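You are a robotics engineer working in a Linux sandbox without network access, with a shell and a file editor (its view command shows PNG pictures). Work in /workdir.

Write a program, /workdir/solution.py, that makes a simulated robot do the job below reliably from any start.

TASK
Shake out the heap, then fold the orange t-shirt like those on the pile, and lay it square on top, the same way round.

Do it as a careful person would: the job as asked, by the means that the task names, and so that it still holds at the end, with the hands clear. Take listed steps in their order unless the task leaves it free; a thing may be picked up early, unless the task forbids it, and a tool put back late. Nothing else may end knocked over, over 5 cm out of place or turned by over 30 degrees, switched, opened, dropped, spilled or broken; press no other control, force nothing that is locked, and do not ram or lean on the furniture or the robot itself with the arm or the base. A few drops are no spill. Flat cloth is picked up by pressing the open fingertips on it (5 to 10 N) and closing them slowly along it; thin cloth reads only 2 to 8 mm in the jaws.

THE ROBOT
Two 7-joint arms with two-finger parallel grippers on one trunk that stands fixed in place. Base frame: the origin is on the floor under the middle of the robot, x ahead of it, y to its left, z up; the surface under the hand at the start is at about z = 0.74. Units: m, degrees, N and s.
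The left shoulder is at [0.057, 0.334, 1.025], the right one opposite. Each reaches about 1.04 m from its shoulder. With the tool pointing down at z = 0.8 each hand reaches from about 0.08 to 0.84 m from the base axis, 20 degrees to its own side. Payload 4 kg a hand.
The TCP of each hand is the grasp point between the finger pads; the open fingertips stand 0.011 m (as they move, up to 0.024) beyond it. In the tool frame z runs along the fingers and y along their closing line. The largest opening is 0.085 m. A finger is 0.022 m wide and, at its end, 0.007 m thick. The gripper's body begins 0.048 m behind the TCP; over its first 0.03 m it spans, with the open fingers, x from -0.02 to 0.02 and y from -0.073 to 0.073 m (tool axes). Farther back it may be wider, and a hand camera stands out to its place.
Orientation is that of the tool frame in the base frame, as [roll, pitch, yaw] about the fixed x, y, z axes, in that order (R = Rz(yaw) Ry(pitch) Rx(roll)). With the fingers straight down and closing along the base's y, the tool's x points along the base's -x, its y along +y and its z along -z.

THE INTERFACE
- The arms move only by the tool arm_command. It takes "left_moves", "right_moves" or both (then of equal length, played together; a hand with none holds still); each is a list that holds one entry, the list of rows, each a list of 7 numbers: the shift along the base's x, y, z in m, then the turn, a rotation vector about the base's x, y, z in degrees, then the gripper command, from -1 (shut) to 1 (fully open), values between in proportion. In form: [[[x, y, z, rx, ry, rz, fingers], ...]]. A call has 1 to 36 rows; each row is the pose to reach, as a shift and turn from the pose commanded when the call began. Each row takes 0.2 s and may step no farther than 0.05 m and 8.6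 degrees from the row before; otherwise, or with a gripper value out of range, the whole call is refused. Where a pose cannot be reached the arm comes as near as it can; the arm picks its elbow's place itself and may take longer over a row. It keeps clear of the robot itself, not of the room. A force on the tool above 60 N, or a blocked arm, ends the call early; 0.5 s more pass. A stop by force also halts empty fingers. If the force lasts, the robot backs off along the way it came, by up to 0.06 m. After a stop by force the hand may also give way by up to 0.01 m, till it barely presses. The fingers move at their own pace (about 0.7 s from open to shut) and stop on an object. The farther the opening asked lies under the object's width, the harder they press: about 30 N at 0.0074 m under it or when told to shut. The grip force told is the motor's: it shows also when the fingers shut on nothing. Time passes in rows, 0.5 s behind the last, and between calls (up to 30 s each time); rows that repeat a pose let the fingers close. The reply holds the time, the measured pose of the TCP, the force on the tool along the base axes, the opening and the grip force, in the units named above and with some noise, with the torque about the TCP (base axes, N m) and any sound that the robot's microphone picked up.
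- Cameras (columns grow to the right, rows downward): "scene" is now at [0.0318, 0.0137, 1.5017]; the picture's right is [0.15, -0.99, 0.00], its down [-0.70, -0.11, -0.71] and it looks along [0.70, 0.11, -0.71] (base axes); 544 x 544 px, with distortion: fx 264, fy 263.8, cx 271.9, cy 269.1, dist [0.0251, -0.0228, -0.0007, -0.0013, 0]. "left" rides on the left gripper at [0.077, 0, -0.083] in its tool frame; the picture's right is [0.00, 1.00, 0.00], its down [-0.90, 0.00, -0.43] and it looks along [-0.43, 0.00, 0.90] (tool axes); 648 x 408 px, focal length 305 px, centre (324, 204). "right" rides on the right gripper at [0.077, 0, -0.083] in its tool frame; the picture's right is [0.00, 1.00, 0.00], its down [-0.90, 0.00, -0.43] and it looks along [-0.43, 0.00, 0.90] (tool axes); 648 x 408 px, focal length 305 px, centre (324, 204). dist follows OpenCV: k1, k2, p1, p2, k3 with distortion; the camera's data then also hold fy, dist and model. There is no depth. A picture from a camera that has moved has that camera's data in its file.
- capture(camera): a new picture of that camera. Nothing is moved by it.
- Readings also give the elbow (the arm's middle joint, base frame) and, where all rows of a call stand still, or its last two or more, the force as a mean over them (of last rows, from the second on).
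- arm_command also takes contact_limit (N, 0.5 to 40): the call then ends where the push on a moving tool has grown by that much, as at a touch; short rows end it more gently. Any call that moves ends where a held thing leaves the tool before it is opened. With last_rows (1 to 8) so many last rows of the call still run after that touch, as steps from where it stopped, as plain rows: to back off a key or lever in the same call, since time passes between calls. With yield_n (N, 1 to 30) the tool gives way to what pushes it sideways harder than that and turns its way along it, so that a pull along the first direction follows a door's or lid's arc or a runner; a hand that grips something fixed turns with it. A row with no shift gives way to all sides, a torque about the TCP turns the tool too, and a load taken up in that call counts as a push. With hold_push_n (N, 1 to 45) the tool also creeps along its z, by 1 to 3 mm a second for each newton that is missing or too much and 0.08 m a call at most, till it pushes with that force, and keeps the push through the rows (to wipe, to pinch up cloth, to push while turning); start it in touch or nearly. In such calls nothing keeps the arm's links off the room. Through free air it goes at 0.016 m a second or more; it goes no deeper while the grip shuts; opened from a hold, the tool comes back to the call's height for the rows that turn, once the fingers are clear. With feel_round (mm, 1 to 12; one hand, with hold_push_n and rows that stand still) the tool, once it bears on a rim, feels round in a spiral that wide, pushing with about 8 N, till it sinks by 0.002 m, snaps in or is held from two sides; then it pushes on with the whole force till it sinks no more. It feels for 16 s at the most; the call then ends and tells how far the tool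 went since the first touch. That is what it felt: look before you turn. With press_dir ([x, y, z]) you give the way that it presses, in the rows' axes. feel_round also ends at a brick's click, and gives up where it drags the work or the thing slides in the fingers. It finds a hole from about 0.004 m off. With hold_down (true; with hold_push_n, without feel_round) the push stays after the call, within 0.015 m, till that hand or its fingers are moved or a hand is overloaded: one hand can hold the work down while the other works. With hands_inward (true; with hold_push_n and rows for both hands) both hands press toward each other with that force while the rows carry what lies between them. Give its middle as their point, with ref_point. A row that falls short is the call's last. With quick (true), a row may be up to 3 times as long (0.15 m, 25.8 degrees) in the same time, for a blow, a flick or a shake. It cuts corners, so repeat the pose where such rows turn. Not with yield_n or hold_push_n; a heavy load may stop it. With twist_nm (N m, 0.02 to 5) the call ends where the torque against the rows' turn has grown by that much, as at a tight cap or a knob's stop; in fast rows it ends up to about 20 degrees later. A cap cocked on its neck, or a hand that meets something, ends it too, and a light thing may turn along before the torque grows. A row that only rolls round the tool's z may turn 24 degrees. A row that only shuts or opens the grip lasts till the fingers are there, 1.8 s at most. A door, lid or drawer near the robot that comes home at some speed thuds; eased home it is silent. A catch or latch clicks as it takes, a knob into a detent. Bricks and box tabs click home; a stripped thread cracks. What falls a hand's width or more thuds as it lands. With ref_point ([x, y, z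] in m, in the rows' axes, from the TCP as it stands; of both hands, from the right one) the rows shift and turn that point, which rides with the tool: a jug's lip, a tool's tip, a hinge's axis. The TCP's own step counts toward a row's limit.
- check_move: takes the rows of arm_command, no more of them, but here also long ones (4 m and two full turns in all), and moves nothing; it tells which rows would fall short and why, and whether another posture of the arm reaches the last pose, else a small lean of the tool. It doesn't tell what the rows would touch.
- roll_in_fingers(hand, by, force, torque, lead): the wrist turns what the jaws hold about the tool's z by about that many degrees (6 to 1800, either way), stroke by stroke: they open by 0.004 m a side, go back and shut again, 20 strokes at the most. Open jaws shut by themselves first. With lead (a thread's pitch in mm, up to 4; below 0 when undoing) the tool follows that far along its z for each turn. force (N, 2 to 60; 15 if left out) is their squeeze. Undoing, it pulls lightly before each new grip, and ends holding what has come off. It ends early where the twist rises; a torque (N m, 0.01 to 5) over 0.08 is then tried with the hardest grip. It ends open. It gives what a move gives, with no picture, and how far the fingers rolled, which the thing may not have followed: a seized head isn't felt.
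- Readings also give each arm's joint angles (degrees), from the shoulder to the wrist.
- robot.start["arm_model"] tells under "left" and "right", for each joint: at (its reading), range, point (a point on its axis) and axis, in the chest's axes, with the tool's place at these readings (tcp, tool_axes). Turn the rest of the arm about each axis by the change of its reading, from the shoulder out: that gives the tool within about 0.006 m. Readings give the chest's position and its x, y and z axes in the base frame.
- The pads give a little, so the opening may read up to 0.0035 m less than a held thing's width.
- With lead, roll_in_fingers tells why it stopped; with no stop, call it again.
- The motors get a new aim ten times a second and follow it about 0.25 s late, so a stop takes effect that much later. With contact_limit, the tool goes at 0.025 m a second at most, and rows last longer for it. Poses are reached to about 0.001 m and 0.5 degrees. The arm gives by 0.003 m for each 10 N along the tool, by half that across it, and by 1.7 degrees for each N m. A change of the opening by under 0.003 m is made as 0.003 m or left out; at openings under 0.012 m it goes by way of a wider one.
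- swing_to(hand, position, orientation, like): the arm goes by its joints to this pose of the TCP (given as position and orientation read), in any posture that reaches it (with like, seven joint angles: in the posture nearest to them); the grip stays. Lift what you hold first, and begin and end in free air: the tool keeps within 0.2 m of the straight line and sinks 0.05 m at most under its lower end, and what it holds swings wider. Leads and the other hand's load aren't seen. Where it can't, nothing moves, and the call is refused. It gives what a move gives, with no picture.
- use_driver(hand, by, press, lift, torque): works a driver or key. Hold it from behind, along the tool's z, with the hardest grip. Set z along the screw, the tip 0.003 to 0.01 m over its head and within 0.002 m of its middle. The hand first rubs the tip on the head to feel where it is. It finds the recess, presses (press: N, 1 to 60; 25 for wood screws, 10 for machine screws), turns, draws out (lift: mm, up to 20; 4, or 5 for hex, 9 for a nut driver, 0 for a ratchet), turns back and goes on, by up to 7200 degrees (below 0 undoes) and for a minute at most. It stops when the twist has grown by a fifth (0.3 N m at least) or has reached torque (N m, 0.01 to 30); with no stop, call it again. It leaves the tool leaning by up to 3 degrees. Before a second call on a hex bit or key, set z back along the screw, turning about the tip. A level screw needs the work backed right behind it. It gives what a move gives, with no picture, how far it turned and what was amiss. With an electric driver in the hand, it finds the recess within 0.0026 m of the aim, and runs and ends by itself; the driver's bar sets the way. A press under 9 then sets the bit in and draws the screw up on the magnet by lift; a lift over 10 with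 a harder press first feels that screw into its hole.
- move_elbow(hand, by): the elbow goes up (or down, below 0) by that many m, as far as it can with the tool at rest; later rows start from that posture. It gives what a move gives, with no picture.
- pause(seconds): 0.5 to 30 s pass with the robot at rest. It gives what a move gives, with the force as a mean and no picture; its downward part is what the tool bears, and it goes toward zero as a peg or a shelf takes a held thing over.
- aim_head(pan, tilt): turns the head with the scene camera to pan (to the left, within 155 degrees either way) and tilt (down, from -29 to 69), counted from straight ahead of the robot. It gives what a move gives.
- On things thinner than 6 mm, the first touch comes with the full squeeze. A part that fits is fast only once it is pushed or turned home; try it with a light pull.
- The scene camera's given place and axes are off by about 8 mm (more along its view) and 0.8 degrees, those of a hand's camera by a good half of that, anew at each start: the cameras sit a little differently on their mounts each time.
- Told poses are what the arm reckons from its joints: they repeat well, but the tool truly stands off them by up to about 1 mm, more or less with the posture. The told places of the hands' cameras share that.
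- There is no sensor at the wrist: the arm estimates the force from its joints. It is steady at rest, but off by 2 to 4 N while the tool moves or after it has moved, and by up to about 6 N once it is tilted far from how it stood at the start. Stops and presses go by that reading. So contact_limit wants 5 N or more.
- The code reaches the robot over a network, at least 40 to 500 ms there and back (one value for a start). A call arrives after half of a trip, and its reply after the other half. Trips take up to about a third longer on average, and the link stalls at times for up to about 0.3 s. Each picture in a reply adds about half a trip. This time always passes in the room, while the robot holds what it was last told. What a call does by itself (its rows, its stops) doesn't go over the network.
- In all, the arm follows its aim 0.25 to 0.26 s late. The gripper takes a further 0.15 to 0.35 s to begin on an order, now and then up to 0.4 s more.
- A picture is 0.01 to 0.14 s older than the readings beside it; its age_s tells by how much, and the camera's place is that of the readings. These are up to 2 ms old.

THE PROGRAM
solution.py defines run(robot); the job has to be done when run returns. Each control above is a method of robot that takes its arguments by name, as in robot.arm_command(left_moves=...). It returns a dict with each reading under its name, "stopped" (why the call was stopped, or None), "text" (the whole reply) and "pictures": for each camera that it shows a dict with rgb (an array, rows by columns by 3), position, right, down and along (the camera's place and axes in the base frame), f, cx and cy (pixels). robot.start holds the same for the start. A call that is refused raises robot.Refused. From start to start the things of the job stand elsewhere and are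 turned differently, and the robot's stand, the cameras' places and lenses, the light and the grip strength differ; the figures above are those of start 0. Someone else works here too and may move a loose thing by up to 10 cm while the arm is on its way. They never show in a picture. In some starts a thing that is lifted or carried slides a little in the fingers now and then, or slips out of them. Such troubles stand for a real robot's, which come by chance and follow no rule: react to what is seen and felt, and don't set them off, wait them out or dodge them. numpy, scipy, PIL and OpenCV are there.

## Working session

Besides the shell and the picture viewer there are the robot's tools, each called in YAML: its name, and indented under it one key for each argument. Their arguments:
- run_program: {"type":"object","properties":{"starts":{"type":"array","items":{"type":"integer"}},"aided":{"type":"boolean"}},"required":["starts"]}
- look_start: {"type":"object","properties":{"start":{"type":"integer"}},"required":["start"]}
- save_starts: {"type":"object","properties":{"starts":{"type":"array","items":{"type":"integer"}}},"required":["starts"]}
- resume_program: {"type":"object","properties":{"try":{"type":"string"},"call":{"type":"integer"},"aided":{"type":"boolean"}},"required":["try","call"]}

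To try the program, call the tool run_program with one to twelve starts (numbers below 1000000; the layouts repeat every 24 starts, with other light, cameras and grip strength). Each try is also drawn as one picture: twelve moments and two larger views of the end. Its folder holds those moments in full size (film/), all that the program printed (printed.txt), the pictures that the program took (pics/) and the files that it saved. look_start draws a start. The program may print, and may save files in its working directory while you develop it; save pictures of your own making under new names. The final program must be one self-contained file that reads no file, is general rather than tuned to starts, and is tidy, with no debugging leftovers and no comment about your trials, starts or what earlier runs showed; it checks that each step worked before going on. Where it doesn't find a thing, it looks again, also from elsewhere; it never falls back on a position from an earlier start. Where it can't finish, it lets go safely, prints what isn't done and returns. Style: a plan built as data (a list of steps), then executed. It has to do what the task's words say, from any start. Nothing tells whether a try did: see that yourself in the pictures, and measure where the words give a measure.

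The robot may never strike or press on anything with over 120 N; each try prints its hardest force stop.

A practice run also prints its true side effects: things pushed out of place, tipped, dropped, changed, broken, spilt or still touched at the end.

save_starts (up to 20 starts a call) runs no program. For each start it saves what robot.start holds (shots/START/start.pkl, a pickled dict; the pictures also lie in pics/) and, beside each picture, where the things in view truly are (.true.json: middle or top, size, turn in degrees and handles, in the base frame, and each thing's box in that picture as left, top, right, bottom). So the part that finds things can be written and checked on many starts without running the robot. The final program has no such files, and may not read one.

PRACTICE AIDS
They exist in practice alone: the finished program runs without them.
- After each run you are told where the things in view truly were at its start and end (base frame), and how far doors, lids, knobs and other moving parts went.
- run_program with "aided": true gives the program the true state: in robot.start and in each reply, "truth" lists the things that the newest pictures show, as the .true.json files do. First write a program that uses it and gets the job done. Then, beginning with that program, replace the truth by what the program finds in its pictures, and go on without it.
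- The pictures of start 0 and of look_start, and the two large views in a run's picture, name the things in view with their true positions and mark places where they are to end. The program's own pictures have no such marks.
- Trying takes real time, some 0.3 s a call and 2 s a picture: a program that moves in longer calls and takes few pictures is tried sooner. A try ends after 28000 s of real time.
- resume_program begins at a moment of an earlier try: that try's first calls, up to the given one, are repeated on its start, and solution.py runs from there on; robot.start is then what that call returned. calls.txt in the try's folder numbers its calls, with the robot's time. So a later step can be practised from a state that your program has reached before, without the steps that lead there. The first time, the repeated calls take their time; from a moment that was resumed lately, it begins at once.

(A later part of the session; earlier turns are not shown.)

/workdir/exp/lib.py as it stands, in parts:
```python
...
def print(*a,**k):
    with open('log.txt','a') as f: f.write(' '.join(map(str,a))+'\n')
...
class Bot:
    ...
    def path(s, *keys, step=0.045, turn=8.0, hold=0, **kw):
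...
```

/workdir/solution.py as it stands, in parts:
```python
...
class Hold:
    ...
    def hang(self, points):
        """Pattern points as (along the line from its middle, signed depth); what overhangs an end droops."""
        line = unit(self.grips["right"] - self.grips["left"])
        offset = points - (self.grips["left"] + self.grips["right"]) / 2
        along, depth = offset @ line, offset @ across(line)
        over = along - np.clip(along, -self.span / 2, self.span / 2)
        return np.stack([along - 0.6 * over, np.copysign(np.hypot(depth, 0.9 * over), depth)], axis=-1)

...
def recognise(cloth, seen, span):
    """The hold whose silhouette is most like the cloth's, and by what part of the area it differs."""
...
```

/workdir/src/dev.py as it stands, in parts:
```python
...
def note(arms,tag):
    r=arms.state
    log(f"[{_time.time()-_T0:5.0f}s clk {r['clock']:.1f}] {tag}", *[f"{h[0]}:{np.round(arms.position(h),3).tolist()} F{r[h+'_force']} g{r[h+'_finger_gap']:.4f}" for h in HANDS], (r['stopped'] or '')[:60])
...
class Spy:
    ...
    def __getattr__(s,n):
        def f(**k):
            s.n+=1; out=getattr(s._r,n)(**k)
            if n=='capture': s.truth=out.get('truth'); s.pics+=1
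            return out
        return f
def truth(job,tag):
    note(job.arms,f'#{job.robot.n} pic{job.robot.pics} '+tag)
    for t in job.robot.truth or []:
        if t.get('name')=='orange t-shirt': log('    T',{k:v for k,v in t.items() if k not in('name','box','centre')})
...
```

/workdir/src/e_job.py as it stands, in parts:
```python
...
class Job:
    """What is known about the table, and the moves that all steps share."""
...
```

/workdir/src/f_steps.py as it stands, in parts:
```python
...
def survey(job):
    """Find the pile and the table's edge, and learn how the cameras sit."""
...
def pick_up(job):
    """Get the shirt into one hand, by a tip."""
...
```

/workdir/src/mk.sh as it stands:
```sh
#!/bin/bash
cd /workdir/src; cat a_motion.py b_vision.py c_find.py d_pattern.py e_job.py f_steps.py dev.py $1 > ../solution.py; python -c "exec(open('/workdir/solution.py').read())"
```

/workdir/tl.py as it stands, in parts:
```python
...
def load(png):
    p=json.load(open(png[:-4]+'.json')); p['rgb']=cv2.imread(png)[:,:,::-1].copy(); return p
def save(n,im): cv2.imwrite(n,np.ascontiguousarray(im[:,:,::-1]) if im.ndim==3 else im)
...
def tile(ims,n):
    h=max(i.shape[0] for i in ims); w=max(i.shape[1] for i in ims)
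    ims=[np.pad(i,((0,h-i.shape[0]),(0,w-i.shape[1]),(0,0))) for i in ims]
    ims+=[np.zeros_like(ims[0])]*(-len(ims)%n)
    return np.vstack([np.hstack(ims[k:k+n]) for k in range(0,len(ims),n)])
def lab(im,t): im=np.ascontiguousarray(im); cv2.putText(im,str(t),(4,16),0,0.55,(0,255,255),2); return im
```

run_program:
  starts: [0,1,2,3,5,7,8,10,13,17,21,23]
  aided: true

```text
start 0: the program ran to its end; ended at 200 s after 88 calls; force stops 0; side effects: club shirt is still touched; picture: runs/009_start0/film.png
truly, at the start (base frame, m): orange t-shirt middle [0.6, 0.022, 0.772], its own corners (two of the hem, then the upper outer ends) [[0.638, -0.027, 0.742], [0.6, 0.039, 0.741], [0.622, 0.132, 0.747], [0.67, 0.05, 0.753]], the middle of its top edge [0.625, 0.141, 0.744], 19% lying open; folded orange t-shirt middle [0.508, 0.322, 0.771], turned -79.0 degrees; folded orange t-shirt middle [0.519, 0.335, 0.75], turned -81.0 degrees
truly, at the end (base frame, m): orange t-shirt middle [0.413, -0.056, 0.75], its own corners (two of the hem, then the upper outer ends) [[0.354, -0.362, 0.763], [0.554, -0.186, 0.742], [0.451, 0.167, 0.741], [0.561, -0.106, 0.756]], the middle of its top edge [0.411, 0.135, 0.752], 47% lying open; folded orange t-shirt middle [0.508, 0.322, 0.771], turned -79.0 degrees; folded orange t-shirt middle [0.519, 0.335, 0.75], turned -81.0 degrees; blue case middle [0.445, -0.615, 0.755], turned -90.0 degrees; spare battery middle [0.6, -0.671, 0.769], turned -78.0 degrees; green towel middle [0.726, -0.498, 0.758], its own corners [[0.632, -0.483, 0.741], [0.651, -0.561, 0.741], [0.822, -0.48, 0.741], [0.708, -0.357, 0.744]], 31% lying open
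truly, parts that move: light switch rocker turns from -7 (shut) to 7 (open) degrees: 7 at the start, 7 to 7 on the way, 7 at the end

start 1: the program ran to its end; ended at 222 s after 90 calls; force stops 0; side effects: club shirt is still touched; picture: runs/009_start1/film.png
truly, at the start (base frame, m): orange t-shirt middle [0.547, -0.139, 0.772], its own corners (two of the hem, then the upper outer ends) [[0.596, -0.178, 0.742], [0.544, -0.122, 0.741], [0.545, -0.027, 0.747], [0.609, -0.096, 0.753]], the middle of its top edge [0.545, -0.018, 0.744], 19% lying open; folded orange t-shirt middle [0.436, 0.19, 0.771], turned -84.0 degrees; folded orange t-shirt middle [0.448, 0.199, 0.75], turned -86.0 degrees
truly, at the end (base frame, m): orange t-shirt middle [0.356, -0.222, 0.751], its own corners (two of the hem, then the upper outer ends) [[0.304, -0.541, 0.769], [0.496, -0.376, 0.742], [0.478, -0.042, 0.741], [0.48, -0.238, 0.754]], the middle of its top edge [0.315, -0.008, 0.758], 53% lying open; folded orange t-shirt middle [0.436, 0.19, 0.771], turned -84.0 degrees; folded orange t-shirt middle [0.448, 0.199, 0.75], turned -86.0 degrees; blue case middle [0.395, -0.765, 0.755], turned -90.0 degrees; spare battery middle [0.55, -0.821, 0.769], turned -78.0 degrees; green towel middle [0.676, -0.648, 0.758], its own corners [[0.581, -0.633, 0.741], [0.6, -0.711, 0.741], [0.771, -0.631, 0.741], [0.657, -0.507, 0.744]], 31% lying open; propeller tool middle [0.55, -0.893, 0.765], turned -102.0 degrees; smoke stopper middle [0.635, -0.817, 0.763], turned -86.0 degrees
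truly, parts that move: light switch rocker turns from -7 (shut) to 7 (open) degrees: 7 at the start, 7 to 7 on the way, 7 at the end

start 2: the program ran to its end; ended at 215 s after 89 calls; force stops 0; side effects: club shirt is still touched; picture: runs/009_start2/film.png
truly, at the start (base frame, m): orange t-shirt middle [0.573, -0.111, 0.772], its own corners (two of the hem, then the upper outer ends) [[0.595, -0.169, 0.742], [0.579, -0.094, 0.741], [0.628, -0.013, 0.747], [0.649, -0.105, 0.753]], the middle of its top edge [0.633, -0.005, 0.744], 19% lying open; folded orange t-shirt middle [0.465, 0.232, 0.771], turned -101.0 degrees; folded orange t-shirt middle [0.474, 0.228, 0.75], turned -104.0 degrees; green towel middle [0.676, -0.598, 0.758], its own corners [[0.581, -0.583, 0.741], [0.6, -0.661, 0.741], [0.771, -0.581, 0.741], [0.657, -0.457, 0.744]], 31% lying open
truly, at the end (base frame, m): orange t-shirt middle [0.346, -0.173, 0.752], its own corners (two of the hem, then the upper outer ends) [[0.307, -0.497, 0.765], [0.469, -0.299, 0.742], [0.261, 0.012, 0.756], [0.512, -0.227, 0.751]], the middle of its top edge [0.359, 0.017, 0.744], 45% lying open; folded orange t-shirt middle [0.465, 0.232, 0.771], turned -101.0 degrees; folded orange t-shirt middle [0.474, 0.228, 0.75], turned -104.0 degrees; blue case middle [0.395, -0.715, 0.755], turned -90.0 degrees; spare battery middle [0.55, -0.771, 0.769], turned -78.0 degrees; green towel middle [0.676, -0.598, 0.758], its own corners [[0.581, -0.583, 0.741], [0.6, -0.661, 0.741], [0.771, -0.581, 0.741], [0.657, -0.457, 0.744]], 31% lying open; propeller tool middle [0.55, -0.843, 0.765], turned -102.0 degrees; smoke stopper middle [0.635, -0.767, 0.763], turned -86.0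 degrees
truly, parts that move: light switch rocker turns from -7 (shut) to 7 (open) degrees: 7 at the start, 7 to 7 on the way, 7 at the end

start 3: the program ran to its end; ended at 132 s after 75 calls; force stops 0; side effects: none; picture: runs/009_start3/film.png
truly, at the start (base frame, m): orange t-shirt middle [0.444, -0.013, 0.772], its own corners (two of the hem, then the upper outer ends) [[0.465, -0.071, 0.742], [0.45, 0.003, 0.741], [0.5, 0.084, 0.747], [0.519, -0.008, 0.753]], the middle of its top edge [0.505, 0.092, 0.744], 19% lying open; folded orange t-shirt middle [0.428, 0.317, 0.771], turned -84.0 degrees; folded orange t-shirt middle [0.44, 0.325, 0.75], turned -87.0 degrees; white basket middle [0.72, 0.32, 0.77], turned -90.0 degrees; light switch rocker middle [0.886, 0.35, 1.193], turned to 7.0 degrees (shut -7.0, open 7.0)
truly, at the end (base frame, m): orange t-shirt middle [0.444, -0.013, 0.772], its own corners (two of the hem, then the upper outer ends) [[0.465, -0.071, 0.742], [0.45, 0.003, 0.741], [0.5, 0.084, 0.747], [0.519, -0.008, 0.753]], the middle of its top edge [0.505, 0.092, 0.744], 19% lying open; folded orange t-shirt middle [0.428, 0.317, 0.771], turned -84.0 degrees; folded orange t-shirt middle [0.44, 0.325, 0.75], turned -87.0 degrees
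truly, parts that move: light switch rocker turns from -7 (shut) to 7 (open) degrees: 7 at the start, 7 to 7 on the way, 7 at the end

start 5: the program ran to its end; ended at 176 s after 105 calls; force stops 0; side effects: club shirt is still touched; picture: runs/009_start5/film.png
truly, at the start (base frame, m): orange t-shirt middle [0.417, 0.017, 0.772], its own corners (two of the hem, then the upper outer ends) [[0.47, -0.015, 0.742], [0.411, 0.033, 0.741], [0.398, 0.127, 0.747], [0.472, 0.068, 0.753]], the middle of its top edge [0.397, 0.137, 0.744], 18% lying open; folded orange t-shirt middle [0.413, 0.347, 0.771], turned -90.0 degrees; folded orange t-shirt middle [0.422, 0.35, 0.75], turned -92.0 degrees; white basket middle [0.72, 0.32, 0.77], turned -90.0 degrees; green towel middle [0.626, -0.498, 0.758], its own corners [[0.532, -0.483, 0.741], [0.551, -0.561, 0.741], [0.722, -0.48, 0.741], [0.608, -0.357, 0.744]], 31% lying open; light switch rocker middle [0.885, 0.35, 1.193], turned to 7.0 degrees (shut -7.0, open 7.0)
truly, at the end (base frame, m): orange t-shirt middle [0.484, 0.207, 0.819], its own corners (two of the hem, then the upper outer ends) [[0.509, 0.076, 0.742], [0.422, 0.036, 0.742], [0.469, 0.3, 0.957], [0.395, 0.185, 0.741]], the middle of its top edge [0.458, 0.282, 0.952], 29% lying open; folded orange t-shirt middle [0.413, 0.347, 0.771], turned -90.0 degrees; folded orange t-shirt middle [0.422, 0.35, 0.75], turned -92.0 degrees; white basket middle [0.72, 0.32, 0.77], turned -90.0 degrees
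truly, parts that move: light switch rocker turns from -7 (shut) to 7 (open) degrees: 7 at the start, 7 to 7 on the way, 7 at the end

start 7: the program ran to its end; ended at 204 s after 91 calls; force stops 0; side effects: club shirt is still touched; picture: runs/009_start7/film.png
truly, at the start (base frame, m): orange t-shirt middle [0.628, -0.154, 0.772], its own corners (two of the hem, then the upper outer ends) [[0.654, -0.211, 0.742], [0.633, -0.138, 0.741], [0.677, -0.053, 0.747], [0.703, -0.144, 0.753]], the middle of its top edge [0.681, -0.045, 0.744], 19% lying open; folded orange t-shirt middle [0.48, 0.192, 0.771], turned -93.0 degrees; folded orange t-shirt middle [0.489, 0.192, 0.75], turned -96.0 degrees; white basket middle [0.82, 0.17, 0.77], turned -90.0 degrees
truly, at the end (base frame, m): orange t-shirt middle [0.39, -0.226, 0.754], its own corners (two of the hem, then the upper outer ends) [[0.355, -0.563, 0.763], [0.54, -0.345, 0.742], [0.436, -0.01, 0.744], [0.543, -0.28, 0.744]], the middle of its top edge [0.407, -0.036, 0.76], 46% lying open; folded orange t-shirt middle [0.48, 0.192, 0.771], turned -93.0 degrees; folded orange t-shirt middle [0.489, 0.192, 0.75], turned -96.0 degrees; blue case middle [0.445, -0.765, 0.755], turned -90.0 degrees; spare battery middle [0.6, -0.821, 0.769], turned -78.0 degrees; green towel middle [0.726, -0.648, 0.758], its own corners [[0.632, -0.633, 0.741], [0.651, -0.711, 0.741], [0.822, -0.63, 0.741], [0.708, -0.507, 0.744]], 31% lying open; propeller tool middle [0.6, -0.893, 0.765], turned -102.0 degrees; smoke stopper middle [0.685, -0.817, 0.763], turned -86.0 degrees
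truly, parts that move: light switch rocker turns from -7 (shut) to 7 (open) degrees: 7 at the start, 7 to 7 on the way, 7 at the end

start 8: the program ran to its end; ended at 170 s after 95 calls; force stops 0; side effects: club shirt is still touched; picture: runs/009_start8/film.png
truly, at the start (base frame, m): orange t-shirt middle [0.513, 0.078, 0.772], its own corners (two of the hem, then the upper outer ends) [[0.539, 0.022, 0.742], [0.518, 0.094, 0.741], [0.561, 0.179, 0.747], [0.588, 0.088, 0.753]], the middle of its top edge [0.565, 0.188, 0.744], 19% lying open; folded orange t-shirt middle [0.523, 0.379, 0.771], turned -76.0 degrees; folded orange t-shirt middle [0.534, 0.392, 0.75], turned -78.0 degrees
truly, at the end (base frame, m): orange t-shirt middle [0.54, -0.181, 0.785], its own corners (two of the hem, then the upper outer ends) [[0.568, -0.387, 0.984], [0.626, -0.244, 0.742], [0.61, -0.001, 0.75], [0.604, -0.087, 0.746]], the middle of its top edge [0.465, -0.022, 0.757], 31% lying open; green towel middle [0.726, -0.448, 0.757], its own corners [[0.631, -0.433, 0.741], [0.65, -0.511, 0.741], [0.821, -0.431, 0.741], [0.707, -0.309, 0.744]], 31% lying open; spare battery middle [0.6, -0.621, 0.769], turned -78.0 degrees; blue case middle [0.445, -0.565, 0.755], turned -90.0 degrees; smoke stopper middle [0.685, -0.617, 0.763], turned -86.0 degrees; propeller tool middle [0.6, -0.693, 0.765], turned -102.0 degrees; folded orange t-shirt middle [0.523, 0.379, 0.771], turned -76.0 degrees; action camera middle [0.685, -0.687, 0.761], turned -94.0 degrees; folded orange t-shirt middle [0.534, 0.392, 0.75], turned -78.0 degrees
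truly, parts that move: light switch rocker turns from -7 (shut) to 7 (open) degrees: 7 at the start, 7 to 7 on the way, 7 at the end

start 10: the program ran to its end; ended at 145 s after 91 calls; force stops 0; side effects: none; picture: runs/009_start10/film.png
truly, at the start (base frame, m): orange t-shirt middle [0.655, -0.059, 0.772], its own corners (two of the hem, then the upper outer ends) [[0.703, -0.097, 0.742], [0.651, -0.042, 0.741], [0.651, 0.054, 0.747], [0.716, -0.015, 0.753]], the middle of its top edge [0.651, 0.063, 0.744], 19% lying open; folded orange t-shirt middle [0.57, 0.283, 0.771], turned -80.0 degrees; folded orange t-shirt middle [0.582, 0.295, 0.75], turned -82.0 degrees
truly, at the end (base frame, m): orange t-shirt middle [0.655, -0.059, 0.772], its own corners (two of the hem, then the upper outer ends) [[0.703, -0.097, 0.742], [0.651, -0.042, 0.741], [0.651, 0.054, 0.747], [0.716, -0.015, 0.753]], the middle of its top edge [0.651, 0.063, 0.744], 19% lying open; folded orange t-shirt middle [0.57, 0.283, 0.771], turned -80.0 degrees; folded orange t-shirt middle [0.582, 0.295, 0.75], turned -82.0 degrees; blue case middle [0.495, -0.665, 0.755], turned -90.0 degrees; white basket middle [0.87, 0.27, 0.77], turned -90.0 degrees; spare battery middle [0.65, -0.721, 0.769], turned -78.0 degrees; propeller tool middle [0.65, -0.793, 0.765], turned -102.0 degrees; grey cell holder middle [0.522, -0.978, 0.76], turned -90.0 degrees

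start 13: the program ran to its end; ended at 194 s after 92 calls; force stops 0; side effects: club shirt is still touched; picture: runs/009_start13/film.png
truly, at the start (base frame, m): orange t-shirt middle [0.571, -0.15, 0.772], its own corners (two of the hem, then the upper outer ends) [[0.617, -0.191, 0.742], [0.569, -0.132, 0.741], [0.575, -0.037, 0.747], [0.635, -0.11, 0.753]], the middle of its top edge [0.576, -0.028, 0.744], 19% lying open; folded orange t-shirt middle [0.514, 0.192, 0.771], turned -96.0 degrees; folded orange t-shirt middle [0.523, 0.19, 0.75], turned -99.0 degrees
truly, at the end (base frame, m): orange t-shirt middle [0.441, -0.229, 0.754], its own corners (two of the hem, then the upper outer ends) [[0.401, -0.564, 0.763], [0.591, -0.335, 0.742], [0.48, 0.001, 0.749], [0.607, -0.296, 0.749]], the middle of its top edge [0.47, -0.049, 0.746], 47% lying open; folded orange t-shirt middle [0.514, 0.192, 0.771], turned -96.0 degrees; folded orange t-shirt middle [0.523, 0.19, 0.75], turned -99.0 degrees; blue case middle [0.495, -0.765, 0.755], turned -90.0 degrees; spare battery middle [0.65, -0.821, 0.769], turned -78.0 degrees; green towel middle [0.776, -0.648, 0.758], its own corners [[0.682, -0.633, 0.741], [0.701, -0.711, 0.741], [0.872, -0.63, 0.741], [0.758, -0.507, 0.744]], 31% lying open; propeller tool middle [0.65, -0.893, 0.765], turned -102.0 degrees; smoke stopper middle [0.735, -0.817, 0.763], turned -86.0 degrees
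truly, parts that move: light switch rocker turns from -7 (shut) to 7 (open) degrees: 7 at the start, 7 to 7 on the way, 7 at the end

start 17: the program ran to its end; ended at 203 s after 90 calls; force stops 0; side effects: club shirt is still touched; picture: runs/009_start17/film.png
truly, at the start (base frame, m): orange t-shirt middle [0.678, -0.117, 0.772], its own corners (two of the hem, then the upper outer ends) [[0.717, -0.164, 0.742], [0.678, -0.099, 0.741], [0.698, -0.006, 0.747], [0.747, -0.087, 0.753]], the middle of its top edge [0.7, 0.003, 0.744], 19% lying open; folded orange t-shirt middle [0.528, 0.221, 0.771], turned -97.0 degrees; folded orange t-shirt middle [0.538, 0.218, 0.75], turned -100.0 degrees
truly, at the end (base frame, m): orange t-shirt middle [0.454, -0.192, 0.751], its own corners (two of the hem, then the upper outer ends) [[0.406, -0.515, 0.763], [0.613, -0.333, 0.742], [0.572, 0.0, 0.754], [0.579, -0.217, 0.752]], the middle of its top edge [0.419, 0.017, 0.752], 53% lying open; folded orange t-shirt middle [0.528, 0.221, 0.771], turned -97.0 degrees; folded orange t-shirt middle [0.538, 0.218, 0.75], turned -100.0 degrees; blue case middle [0.495, -0.715, 0.755], turned -90.0 degrees; spare battery middle [0.65, -0.771, 0.769], turned -78.0 degrees; green towel middle [0.776, -0.598, 0.758], its own corners [[0.682, -0.583, 0.741], [0.701, -0.661, 0.741], [0.872, -0.58, 0.741], [0.758, -0.457, 0.744]], 31% lying open; propeller tool middle [0.65, -0.843, 0.765], turned -102.0 degrees; smoke stopper middle [0.735, -0.767, 0.763], turned -86.0 degrees
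truly, parts that move: light switch rocker turns from -7 (shut) to 7 (open) degrees: 7 at the start, 7 to 7 on the way, 7 at the end

start 21: the program ran to its end; ended at 171 s after 100 calls; force stops 0; side effects: club shirt is still touched; picture: runs/009_start21/film.png
truly, at the start (base frame, m): orange t-shirt middle [0.614, -0.018, 0.772], its own corners (two of the hem, then the upper outer ends) [[0.662, -0.056, 0.742], [0.61, -0.001, 0.741], [0.609, 0.094, 0.747], [0.675, 0.026, 0.753]], the middle of its top edge [0.609, 0.104, 0.744], 19% lying open; folded orange t-shirt middle [0.566, 0.328, 0.771], turned -84.0 degrees; folded orange t-shirt middle [0.578, 0.337, 0.75], turned -86.0 degrees
truly, at the end (base frame, m): orange t-shirt middle [0.59, -0.254, 0.799], its own corners (two of the hem, then the upper outer ends) [[0.554, -0.435, 0.825], [0.544, -0.426, 0.856], [0.627, -0.153, 0.741], [0.698, -0.131, 0.741]], the middle of its top edge [0.544, -0.119, 0.743], 27% lying open; green towel middle [0.776, -0.498, 0.758], its own corners [[0.681, -0.483, 0.741], [0.7, -0.561, 0.741], [0.871, -0.481, 0.741], [0.757, -0.357, 0.744]], 31% lying open; spare battery middle [0.65, -0.671, 0.769], turned -78.0 degrees; blue case middle [0.495, -0.615, 0.755], turned -90.0 degrees; smoke stopper middle [0.735, -0.667, 0.763], turned -86.0 degrees; propeller tool middle [0.65, -0.743, 0.765], turned -102.0 degrees; action camera middle [0.735, -0.737, 0.761], turned -94.0 degrees
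truly, parts that move: light switch rocker turns from -7 (shut) to 7 (open) degrees: 7 at the start, 7 to 7 on the way, 7 at the end

start 23: the program ran to its end; ended at 222 s after 90 calls; force stops 0; side effects: club shirt is still touched; picture: runs/009_start23/film.png
truly, at the start (base frame, m): orange t-shirt middle [0.463, -0.119, 0.772], its own corners (two of the hem, then the upper outer ends) [[0.494, -0.172, 0.742], [0.466, -0.102, 0.741], [0.5, -0.013, 0.747], [0.536, -0.101, 0.753]], the middle of its top edge [0.503, -0.004, 0.744], 19% lying open; folded orange t-shirt middle [0.396, 0.22, 0.771], turned -97.0 degrees; folded orange t-shirt middle [0.406, 0.217, 0.75], turned -100.0 degrees; white basket middle [0.72, 0.22, 0.77], turned -90.0 degrees; light switch rocker middle [0.886, 0.25, 1.193], turned to 7.0 degrees (shut -7.0, open 7.0)
truly, at the end (base frame, m): orange t-shirt middle [0.308, -0.199, 0.752], its own corners (two of the hem, then the upper outer ends) [[0.26, -0.531, 0.763], [0.464, -0.339, 0.742], [0.433, -0.01, 0.746], [0.427, -0.223, 0.755]], the middle of its top edge [0.266, 0.016, 0.76], 51% lying open; folded orange t-shirt middle [0.396, 0.22, 0.771], turned -97.0 degrees; folded orange t-shirt middle [0.406, 0.217, 0.75], turned -100.0 degrees; blue case middle [0.345, -0.715, 0.755], turned -90.0 degrees; spare battery middle [0.5, -0.771, 0.769], turned -78.0 degrees; green towel middle [0.626, -0.598, 0.758], its own corners [[0.531, -0.583, 0.741], [0.55, -0.661, 0.741], [0.721, -0.581, 0.741], [0.607, -0.457, 0.744]], 31% lying open; propeller tool middle [0.5, -0.843, 0.765], turned -102.0 degrees; smoke stopper middle [0.585, -0.767, 0.763], turned -86.0 degrees
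truly, parts that move: light switch rocker turns from -7 (shut) to 7 (open) degrees: 7 at the start, 7 to 7 on the way, 7 at the end
```

```bash
cd /workdir; for s in 0 1 2 3 5 7 8 10 13 17 21 23; do echo "--- $s"; grep -E 'SETBACK|^hold|^next|^print|Error|closed' runs/009_start$s/log.txt | sed -E 's/array//g; s/l:\[[^]]*\] F\[[^]]*\]//; s/r:\[[^]]*\] F\[[^]]*\]//; s/\[ *[0-9]+s clk/[/' | tr -s ' ' | cut -c1-110 | tr '\n' '|' | cut -c1-700; echo; done; sed -E 's/array//g' runs/009_start3/log.txt | cut -c1-200 | head -16
```

```text
--- 0
[ 69.3] closed g0.0049 g0.0851 |[ 89.9] closed g0.0036 g0.0052 |hold 0.4723 0.4274 {'left': ([0.285, 0.345]), 'right': ([-0.18 , 0.1723])}|[ 107.0] SETBACK the shirt is still tangled g0.0036 g0.0043 |[ 136.3] closed g0.0056 g0.0040 |hold 0.4681 0.3588 {'left': ([0.18 , 0.405]), 'right': ([-0.18 , 0.0646])}|[ 153.9] SETBACK the shirt is still tangled g0.0049 g0.0040 |[ 181.5] closed g0.0043 g0.0092 |hold 0.5213 0.2862 {'left': ([0.1608, 0.4117]), 'right': ([-0.18, 0. ])}|[ 199.8] SETBACK the shirt is still tangled g0.0043 g0.0043 |

--- 1
[ 76.3] closed g0.0043 g0.0853 |[ 104.8] closed g0.0036 g0.0048 |hold 0.4564 0.3028 {'left': ([0. , 0.445]), 'right': ([0., 0.])}|[ 125.6] SETBACK the shirt is still tangled g0.0041 g0.0043 |[ 155.0] closed g0.0048 g0.0043 |hold 0.4924 0.4139 {'left': ([0.18 , 0.0215]), 'right': ([-0.1417, 0.4183])}|[ 172.7] SETBACK the shirt is still tangled g0.0043 g0.0043 |[ 201.1] closed g0.0041 g0.0043 |hold 0.5759 0.3906 {'left': ([0.243, 0.369]), 'right': ([-0.18, 0. ])}|[ 221.7] SETBACK the shirt is still tangled g0.0041 g0.0041 |

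--- 2
[ 73.7] closed g0.0040 g0.0852 |[ 98.1] closed g0.0040 g0.0056 |hold 0.5571 0.4495 {'left': ([0.18 , 0.405]), 'right': ([-0.18, 0. ])}|[ 117.8] SETBACK the shirt is still tangled g0.0040 g0.0040 |[ 146.9] closed g0.0076 g0.0040 |hold 0.5314 0.3419 {'left': ([0.1608, 0.4117]), 'right': ([-0.18, 0. ])}|[ 165.7] SETBACK the shirt is still tangled g0.0044 g0.0040 |[ 195.4] closed g0.0036 g0.0040 |hold 0.5568 0.3932 {'left': ([0.18 , 0.405]), 'right': ([-0.18, 0. ])}|[ 214.0] SETBACK the shirt is still tangled g0.0036 g0.0032 |

--- 3
[ 43.4] SETBACK the cameras' pictures do not agree g0.0852 g0.0852 |[ 86.5] SETBACK the cameras' pictures do not agree g0.0852 g0.0852 |[ 129.6] SETBACK the cameras' pictures do not agree g0.0852 g0.0852 |

--- 5
[ 63.5] closed g0.0040 g0.0853 |[ 85.2] closed g0.0032 g0.0000 |[ 91.7] closed g0.0032 g0.0000 |[ 97.9] closed g0.0032 g0.0000 |[ 100.4] SETBACK the fingers did not get hold of the cloth g0.0032 g0.0500 |[ 122.3] closed g0.0032 g0.0000 |[ 128.6] closed g0.0032 g0.0000 |[ 136.8] closed g0.0032 g0.0000 |[ 139.3] SETBACK the fingers did not get hold of the cloth g0.0032 g0.0505 |[ 159.3] closed g0.0032 g0.0000 |[ 165.6] closed g0.0032 g0.0000 |[ 173.8] closed g0.0032 g0.0000 |[ 176.3] SETBACK the fingers did not get hold of the cloth g0.0032 g0.0495 |

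--- 7
[ 70.6] closed g0.0039 g0.0852 |[ 93.5] closed g0.0036 g0.0045 |hold 0.5691 0.5340 {'left': ([0.222, 0.381]), 'right': ([-0.18, 0. ])}|[ 112.6] SETBACK the shirt is still tangled g0.0039 g0.0039 |[ 139.9] closed g0.0057 g0.0036 |hold 0.5862 0.5194 {'left': ([0.264, 0.357]), 'right': ([-0.18, 0. ])}|[ 158.8] SETBACK the shirt is still tangled g0.0036 g0.0036 |[ 184.3] closed g0.0036 g0.0045 |hold 0.5964 0.5578 {'left': ([0.285, 0.345]), 'right': ([-0.18, 0. ])}|[ 203.5] SETBACK the shirt is still tangled g0.0033 g0.0036 |

--- 8
[ 64.7] closed g0.0057 g0.0852 |[ 86.0] closed g0.0045 g0.0048 |[ 98.7] SETBACK the cloth slipped out of the fingers g0.0000 g0.0048 stopped in row 2 (right hand): the force |[ 120.1] closed g0.0000 g0.0045 |[ 126.8] closed g0.0000 g0.0045 |[ 133.2] closed g0.0000 g0.0045 |[ 135.6] SETBACK the fingers did not get hold of the cloth g0.0501 g0.0045 |[ 154.7] closed g0.0000 g0.0045 |[ 161.5] closed g0.0000 g0.0045 |[ 167.6] closed g0.0000 g0.0045 |[ 170.1] SETBACK the fingers did not get hold of the cloth g0.0504 g0.0045 |

--- 10
[ 64.4] closed g0.0000 g0.0853 |[ 73.0] closed g0.0000 g0.0853 |[ 81.3] closed g0.0000 g0.0853 |[ 83.9] SETBACK the fingers did not get hold of the cloth g0.0500 g0.0853 |[ 95.4] closed g0.0000 g0.0853 |[ 103.9] closed g0.0000 g0.0853 |[ 112.2] closed g0.0000 g0.0853 |[ 114.7] SETBACK the fingers did not get hold of the cloth g0.0500 g0.0853 |[ 126.3] closed g0.0000 g0.0853 |[ 134.8] closed g0.0000 g0.0853 |[ 142.9] closed g0.0000 g0.0853 |[ 145.3] SETBACK the fingers did not get hold of the cloth g0.0500 g0.0853 |

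--- 13
[ 67.3] closed g0.0043 g0.0851 |[ 89.3] closed g0.0033 g0.0043 |hold 0.5415 0.3982 {'left': ([0.18 , 0.405]), 'right': ([-0.18, 0. ])}|[ 107.0] SETBACK the shirt is still tangled g0.0033 g0.0040 |[ 133.2] closed g0.0053 g0.0040 |hold 0.5820 0.4733 {'left': ([0.264, 0.357]), 'right': ([-0.18, 0. ])}|[ 151.8] SETBACK the shirt is still tangled g0.0043 g0.0036 |[ 176.1] closed g0.0036 g0.0033 |hold 0.5959 0.5231 {'left': ([0.285, 0.345]), 'right': ([-0.18, 0. ])}|[ 194.3] SETBACK the shirt is still tangled g0.0036 g0.0033 |

--- 17
[ 70.1] closed g0.0041 g0.0852 |[ 93.6] closed g0.0041 g0.0043 |hold 0.5684 0.3663 {'left': ([0.243, 0.369]), 'right': ([-0.18, 0. ])}|[ 113.5] SETBACK the shirt is still tangled g0.0041 g0.0043 |[ 140.9] closed g0.0043 g0.0041 |hold 0.5732 0.4285 {'left': ([0.222, 0.381]), 'right': ([-0.18, 0. ])}|[ 159.0] SETBACK the shirt is still tangled g0.0043 g0.0041 |[ 184.1] closed g0.0041 g0.0031 |hold 0.5712 0.3788 {'left': ([0.243, 0.369]), 'right': ([-0.18, 0. ])}|[ 202.6] SETBACK the shirt is still tangled g0.0041 g0.0031 |

--- 21
[ 62.2] closed g0.0032 g0.0852 |[ 82.1] closed g0.0032 g0.0044 |hold 0.4348 0.2134 {'left': ([0. , 0.445]), 'right': ([0., 0.])}|[ 98.3] SETBACK no corner of the shirt lies free g0.0032 g0.0044 |[ 120.6] closed g0.0000 g0.0041 |[ 127.1] closed g0.0000 g0.0041 |[ 133.3] closed g0.0000 g0.0041 |[ 135.5] SETBACK the fingers did not get hold of the cloth g0.0503 g0.0041 |[ 156.4] closed g0.0000 g0.0041 |[ 163.0] closed g0.0000 g0.0041 |[ 169.1] closed g0.0000 g0.0041 |[ 171.4] SETBACK the fingers did not get hold of the cloth g0.0500 g0.0041 |

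--- 23
[ 76.2] closed g0.0188 g0.0853 |[ 102.6] closed g0.0036 g0.0043 |hold 0.5538 0.4708 {'left': ([0.18 , 0.405]), 'right': ([-0.18, 0. ])}|[ 121.9] SETBACK the shirt is still tangled g0.0036 g0.0041 |[ 150.9] closed g0.0041 g0.0041 |hold 0.5817 0.4607 {'left': ([0.264, 0.357]), 'right': ([-0.18, 0. ])}|[ 172.4] SETBACK the shirt is still tangled g0.0041 g0.0041 |[ 201.8] closed g0.0036 g0.0036 |hold 0.5877 0.4542 {'left': ([0.264, 0.357]), 'right': ([-0.18, 0. ])}|[ 221.4] SETBACK the shirt is still tangled g0.0036 g0.0036 |

[    0s clk 0.0] == #0 survey l:[0.457, 0.295, 1.08] F[0.0, 0.0, 0.0] g0.0852 r:[0.527, -0.132, 1.017] F[0.0, 0.0, 0.0] g0.0852 
[   75s clk 43.4] SETBACK the cameras' pictures do not agree l:[0.36, 0.423, 1.031] F[1.0, 1.4, -0.1] g0.0852 r:[0.214, 0.05, 1.086] F[-0.2, -2.7, -1.0] g0.0852 
[   75s clk 43.4] == #25 survey l:[0.36, 0.423, 1.031] F[1.0, 1.4, -0.1] g0.0852 r:[0.214, 0.05, 1.086] F[-0.2, -2.7, -1.0] g0.0852 
[  130s clk 86.5] SETBACK the cameras' pictures do not agree l:[0.36, 0.424, 1.03] F[0.6, 0.3, -2.0] g0.0852 r:[0.21, 0.053, 1.086] F[-2.7, -1.2, 1.1] g0.0852 
[  130s clk 86.5] == #50 survey l:[0.36, 0.424, 1.03] F[0.6, 0.3, -2.0] g0.0852 r:[0.21, 0.053, 1.086] F[-2.7, -1.2, 1.1] g0.0852 
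[  184s clk 129.6] SETBACK the cameras' pictures do not agree l:[0.36, 0.424, 1.03] F[0.5, 1.8, -0.5] g0.0852 r:[0.211, 0.055, 1.085] F[-1.6, -0.7, 0.3] g0.0852 
[  184s clk 129.6] end l:[0.36, 0.424, 1.03] F[0.5, 1.8, -0.5] g0.0852 r:[0.211, 0.055, 1.085] F[-1.6, -0.7, 0.3] g0.0852 
```

```bash
cd /workdir; cat > /tmp/h.py <<'EOF'
import sys; sys.path.insert(0,"/workdir")
import tl,pickle,glob
exec(open('solution.py').read())
ims=[]
for f in [f for r in sys.argv[1:] for f in sorted(glob.glob(f'runs/{r}/dump*.pkl'))]:
    d=pickle.load(open(f,'rb'))
    if 'cloth' not in d: continue
    w,h=recognise(d['cloth'],d['seen'],d['span'])
    im=d['rgb'].copy(); im[~d['seen']]//=2; im=cv2.resize(im,None,fx=3,fy=3,interpolation=cv2.INTER_CUBIC)
    if h:
      for fl in (1,-1): cv2.polylines(im,[np.int32((h.hang(h.EDGE)*[1,fl]/h.CELL+[h.SHAPE[1]/2+.5,.5])*3)],True,(0,255,0),1)
    ims.append(tl.lab(im[::-1],f"{f.split('start')[1].replace('/dump','-')[:-4]} {d['span']:.2f} {w:.2f}"))
tl.save('view/a.png',tl.tile(ims,6))
EOF
python /tmp/h.py '009_start*'; sed -E 's/array//g' runs/009_start5/log.txt | cut -c1-190 | sed -n 4,18p;  sed -E 's/array//g' runs/009_start10/log.txt | cut -c1-190 | sed -n 4,9p; sed -n 14,26p runs/009_start3/calls.txt | tr '\n' ';'
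```

```text
tip left [0.346 0.138] [-0.5019  0.8649] [0.351  0.1385] [-0.6039  0.7971]
[   70s clk 62.2] down l:[0.36, 0.127, 0.765] F[-0.5, 1.2, 12.3] g0.0405 r:[0.36, -0.576, 1.03] F[0.0, -1.2, -0.7] g0.0853 
[   84s clk 63.5] closed l:[0.362, 0.126, 0.767] F[1.5, -0.1, 8.7] g0.0040 r:[0.36, -0.576, 1.03] F[-0.1, -1.4, -0.7] g0.0853 
[   84s clk 63.5] == #33 shake_out l:[0.362, 0.126, 0.767] F[1.5, -0.1, 8.7] g0.0040 r:[0.36, -0.576, 1.03] F[-0.1, -1.4, -0.7] g0.0853 
[  168s clk 74.0] #37 pic14 hang l:[0.454, -0.156, 1.359] F[0.2, -0.5, -0.1] g0.0032 r:[0.36, -0.576, 1.03] F[-0.7, 0.3, -1.9] g0.0853 
    T {'corners': [[0.414, -0.134, 1.174], [0.475, -0.217, 1.011], [0.595, -0.173, 0.94], [0.489, -0.078, 0.968]], 'top_z': 1.356, 'own_corners': [[0.529, -0.099, 0.891], [0.431, -0.182, 0.9
[  200s clk 78.2] #39 pic15 trail l:[0.454, 0.284, 1.0] F[0.9, 0.1, -1.0] g0.0032 r:[0.36, -0.576, 1.03] F[-1.3, 0.1, -0.6] g0.0853 
    T {'corners': [[0.407, 0.307, 0.88], [0.424, 0.036, 0.753], [0.585, 0.038, 0.749], [0.508, 0.316, 0.923]], 'top_z': 0.993, 'own_corners': [[0.495, 0.095, 0.742], [0.42, 0.04, 0.744], [0.
tip right [0.568 0.014] [ 0.3885 -0.9214] [0.563  0.0185] [ 0.4109 -0.9117]
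[  238s clk 83.9] down l:[0.454, 0.284, 1.0] F[1.5, 0.4, 0.7] g0.0032 r:[0.503, -0.034, 0.912] F[-1.6, -0.3, -0.2] g0.0405 
[  247s clk 85.2] closed l:[0.454, 0.284, 1.0] F[1.4, 0.5, 0.4] g0.0032 r:[0.503, -0.034, 0.911] F[-1.8, 0.2, -0.3] g0.0000 
tip right [0.563  0.0185] [ 0.3885 -0.9214] [0.563  0.0185] [ 0.4076 -0.9132]
[  283s clk 90.4] down l:[0.454, 0.284, 1.0] F[0.6, -1.0, -0.6] g0.0032 r:[0.506, -0.033, 0.959] F[-3.4, 0.6, -0.5] g0.0395 
[  293s clk 91.7] closed l:[0.454, 0.284, 1.0] F[0.6, -1.0, -0.5] g0.0032 r:[0.507, -0.033, 0.958] F[-1.6, -0.5, -1.3] g0.0000 
tip right [0.563  0.0185] [ 0.3885 -0.9214] [0.563  0.0185] [ 0.4076 -0.9132]
tip left [0.598 0.068] [-0.4066  0.9136] [0.605  0.0715] [-0.4777  0.8785]
[   71s clk 63.1] down l:[0.605, 0.061, 0.839] F[1.5, -1.2, -0.1] g0.0400 r:[0.36, -0.659, 1.03] F[1.5, -1.4, 1.1] g0.0853 
[   74s clk 64.4] closed l:[0.608, 0.062, 0.821] F[0.9, 0.2, 0.2] g0.0000 r:[0.36, -0.659, 1.03] F[1.0, -1.2, 0.5] g0.0853 
tip left [0.605  0.0715] [-0.4066  0.9136] [0.605  0.0715] [-0.4716  0.8818]
[   81s clk 71.6] down l:[0.604, 0.056, 0.844] F[0.6, 0.0, 0.6] g0.0404 r:[0.36, -0.659, 1.03] F[-0.1, -1.4, 0.9] g0.0853 
[   82s clk 73.0] closed l:[0.606, 0.057, 0.834] F[0.3, -0.2, 0.0] g0.0000 r:[0.36, -0.659, 1.03] F[0.0, -1.3, 0.9] g0.0853 
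14 29.2 s capture;15 31.8 s arm_command;16 35.9 s arm_command;17 35.9 s capture;18 38.8 s arm_command;19 38.8 s capture;20 41.7 s arm_command;21 41.8 s capture;22 42.5 s arm_command;23 42.6 s capture;24 43.4 s arm_command;25 46.1 s capture;26 51.9 s swing_to;
```

View /workdir/view/a.png

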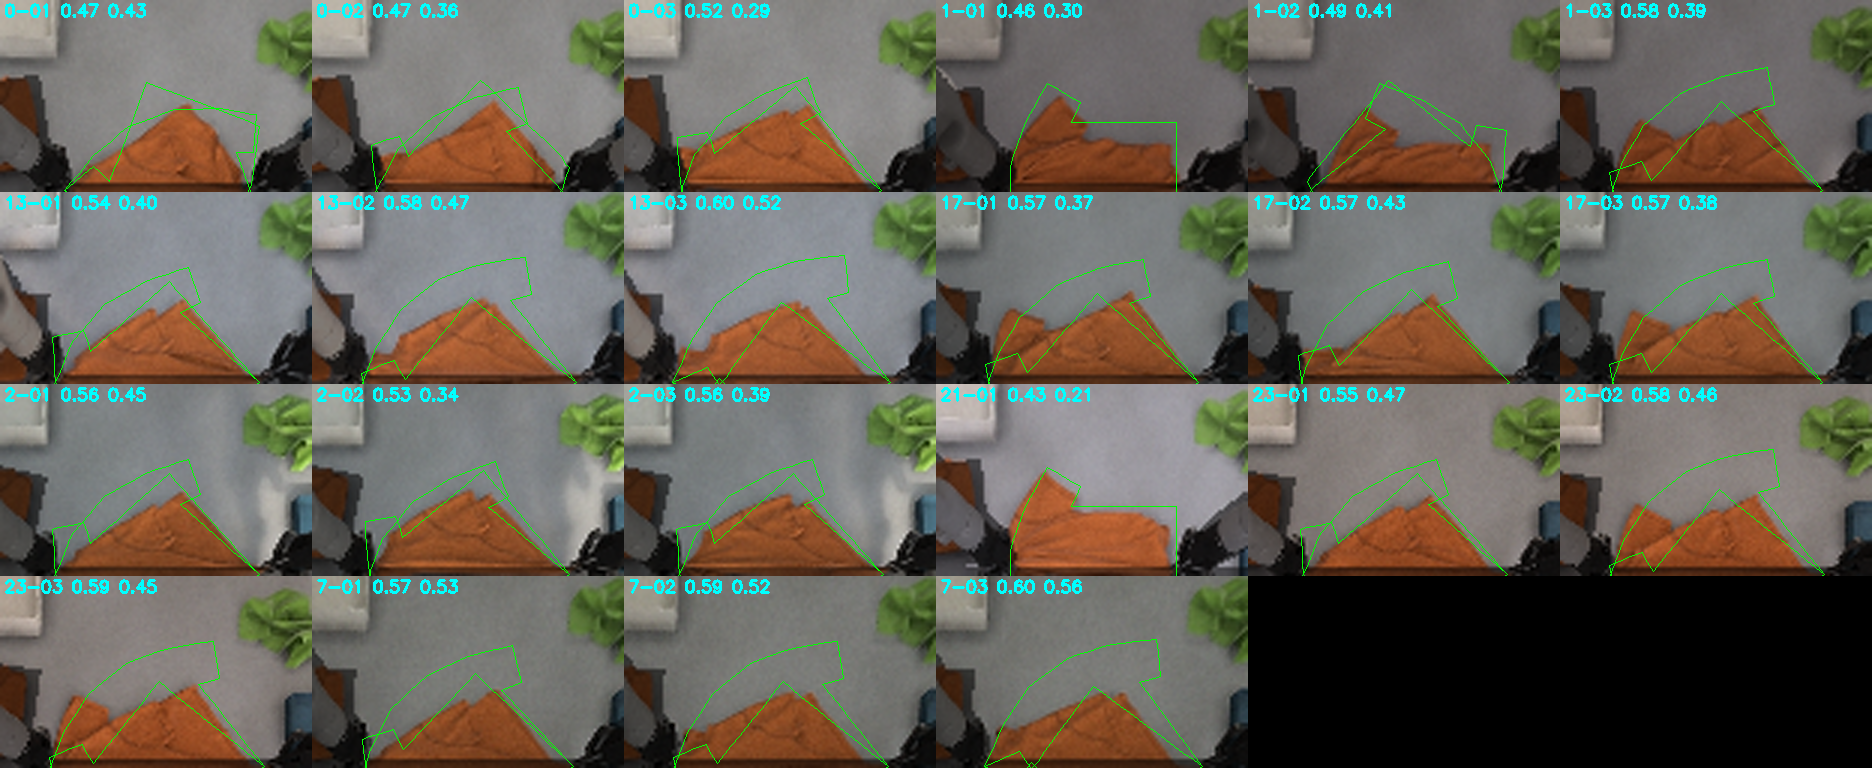

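```bash
cd /workdir/src; python - <<'EOF'
s=open('dev.py').read()
s=s.replace('''            if n=='capture': s.truth=out.get('truth'); s.pics+=1
''','''            if n=='capture': s.truth=out.get('truth'); s.pics+=1
            else:
                with open('text.txt','a') as g: g.write(f"#{s.n} {n} "+' | '.join(l for l in out['text'].split('\\n') if not any(w in l for w in('torque','force:','gap:','chest','head pan','truth')))[:1200]+'\\n')
''')
open('dev.py','w').write(s)
EOF
cat > t3.py <<'EOF'
def run(robot):
    job=Job(Spy(robot)); job.newest='left'
    try:
        survey(job); pick_up(job)
    except Setback as e: note(job.arms,'SETBACK '+str(e))
EOF
./mk.sh t3.py; cd ..; python -c "
import pickle;S=pickle.load(open('shots/0/start.pkl','rb'));print(S['arm_model']['left']['range'])"; sed -n 1,4p runs/009_start21/log.txt | cut -c1-100 >/dev/null; grep -E 'down|^tip' runs/009_start{8,21}/log.txt | sed -E 's/runs.009_//;s/.log.txt//' | cut -c1-170 | sed -n '5,8p;21,24p'
```

```text
[[-175.0, 175.0], [-126.0, 126.0], [-175.0, 175.0], [2.0, 145.0], [-175.0, 175.0], [-117.0, 117.0], [-175.0, 175.0]]
start8:tip left [ 0.476 -0.   ] [-0.2064  0.9785] [ 0.473 -0.001] [-0.256   0.9667]
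start8:[  516s clk 118.8] down l:[0.419, 0.04, 0.911] F[0.6, 0.1, 0.7] g0.0396 r:[0.555, -0.37, 1.0] F[-0.7, -0.8, -0.4] g0.0045 
start8:tip left [ 0.473 -0.001] [-0.2064  0.9785] [ 0.473 -0.001] [-0.2645  0.9644]
start8:[  556s clk 125.5] down l:[0.421, 0.033, 0.946] F[-0.4, -0.7, 1.3] g0.0405 r:[0.554, -0.37, 1.0] F[-0.9, -1.5, 1.3] g0.0045 
start21:tip left [ 0.5   -0.088] [-0.3017  0.9534] [ 0.501  -0.0913] [-0.558   0.8298]
start21:[  597s clk 119.3] down l:[0.426, 0.033, 0.931] F[-0.6, 1.2, 1.3] g0.0399 r:[0.599, -0.406, 1.0] F[1.0, 1.5, -1.6] g0.0041 
start21:tip left [ 0.501  -0.0913] [-0.3017  0.9534] [ 0.502  -0.0916] [-0.5544  0.8322]
start21:[  643s clk 125.8] down l:[0.436, 0.025, 0.986] F[0.3, 0.8, 1.9] g0.0405 r:[0.599, -0.406, 1.0] F[1.4, 1.8, -1.4] g0.0041 
```

run_program:
  starts: [3,10]

```text
start 3: the program ran to its end; ended at 46 s after 25 calls; force stops 0; side effects: none; picture: runs/010_start3/film.png
truly, at the start (base frame, m): orange t-shirt middle [0.444, -0.013, 0.772], its own corners (two of the hem, then the upper outer ends) [[0.465, -0.071, 0.742], [0.45, 0.003, 0.741], [0.5, 0.084, 0.747], [0.519, -0.008, 0.753]], the middle of its top edge [0.505, 0.092, 0.744], 19% lying open; folded orange t-shirt middle [0.428, 0.317, 0.771], turned -84.0 degrees; folded orange t-shirt middle [0.44, 0.325, 0.75], turned -87.0 degrees; white basket middle [0.72, 0.32, 0.77], turned -90.0 degrees; light switch rocker middle [0.886, 0.35, 1.193], turned to 7.0 degrees (shut -7.0, open 7.0)
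truly, at the end (base frame, m): orange t-shirt middle [0.444, -0.013, 0.772], its own corners (two of the hem, then the upper outer ends) [[0.465, -0.071, 0.742], [0.45, 0.003, 0.741], [0.5, 0.084, 0.747], [0.519, -0.008, 0.753]], the middle of its top edge [0.505, 0.092, 0.744], 19% lying open; folded orange t-shirt middle [0.428, 0.317, 0.771], turned -84.0 degrees; folded orange t-shirt middle [0.44, 0.325, 0.75], turned -87.0 degrees
truly, parts that move: light switch rocker turns from -7 (shut) to 7 (open) degrees: 7 at the start, 7 to 7 on the way, 7 at the end

start 10: the program ran to its end; ended at 83 s after 47 calls; force stops 0; side effects: none; picture: runs/010_start10/film.png
truly, at the start (base frame, m): orange t-shirt middle [0.655, -0.059, 0.772], its own corners (two of the hem, then the upper outer ends) [[0.703, -0.097, 0.742], [0.651, -0.042, 0.741], [0.651, 0.054, 0.747], [0.716, -0.015, 0.753]], the middle of its top edge [0.651, 0.063, 0.744], 19% lying open; folded orange t-shirt middle [0.57, 0.283, 0.771], turned -80.0 degrees; folded orange t-shirt middle [0.582, 0.295, 0.75], turned -82.0 degrees
truly, at the end (base frame, m): orange t-shirt middle [0.655, -0.059, 0.772], its own corners (two of the hem, then the upper outer ends) [[0.703, -0.097, 0.742], [0.651, -0.042, 0.741], [0.651, 0.054, 0.747], [0.716, -0.015, 0.753]], the middle of its top edge [0.651, 0.063, 0.744], 19% lying open; folded orange t-shirt middle [0.57, 0.283, 0.771], turned -80.0 degrees; folded orange t-shirt middle [0.582, 0.295, 0.75], turned -82.0 degrees; blue case middle [0.495, -0.665, 0.755], turned -90.0 degrees; white basket middle [0.87, 0.27, 0.77], turned -90.0 degrees; spare battery middle [0.65, -0.721, 0.769], turned -78.0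 degrees; propeller tool middle [0.65, -0.793, 0.765], turned -102.0 degrees; grey cell holder middle [0.522, -0.978, 0.76], turned -90.0 degrees
```

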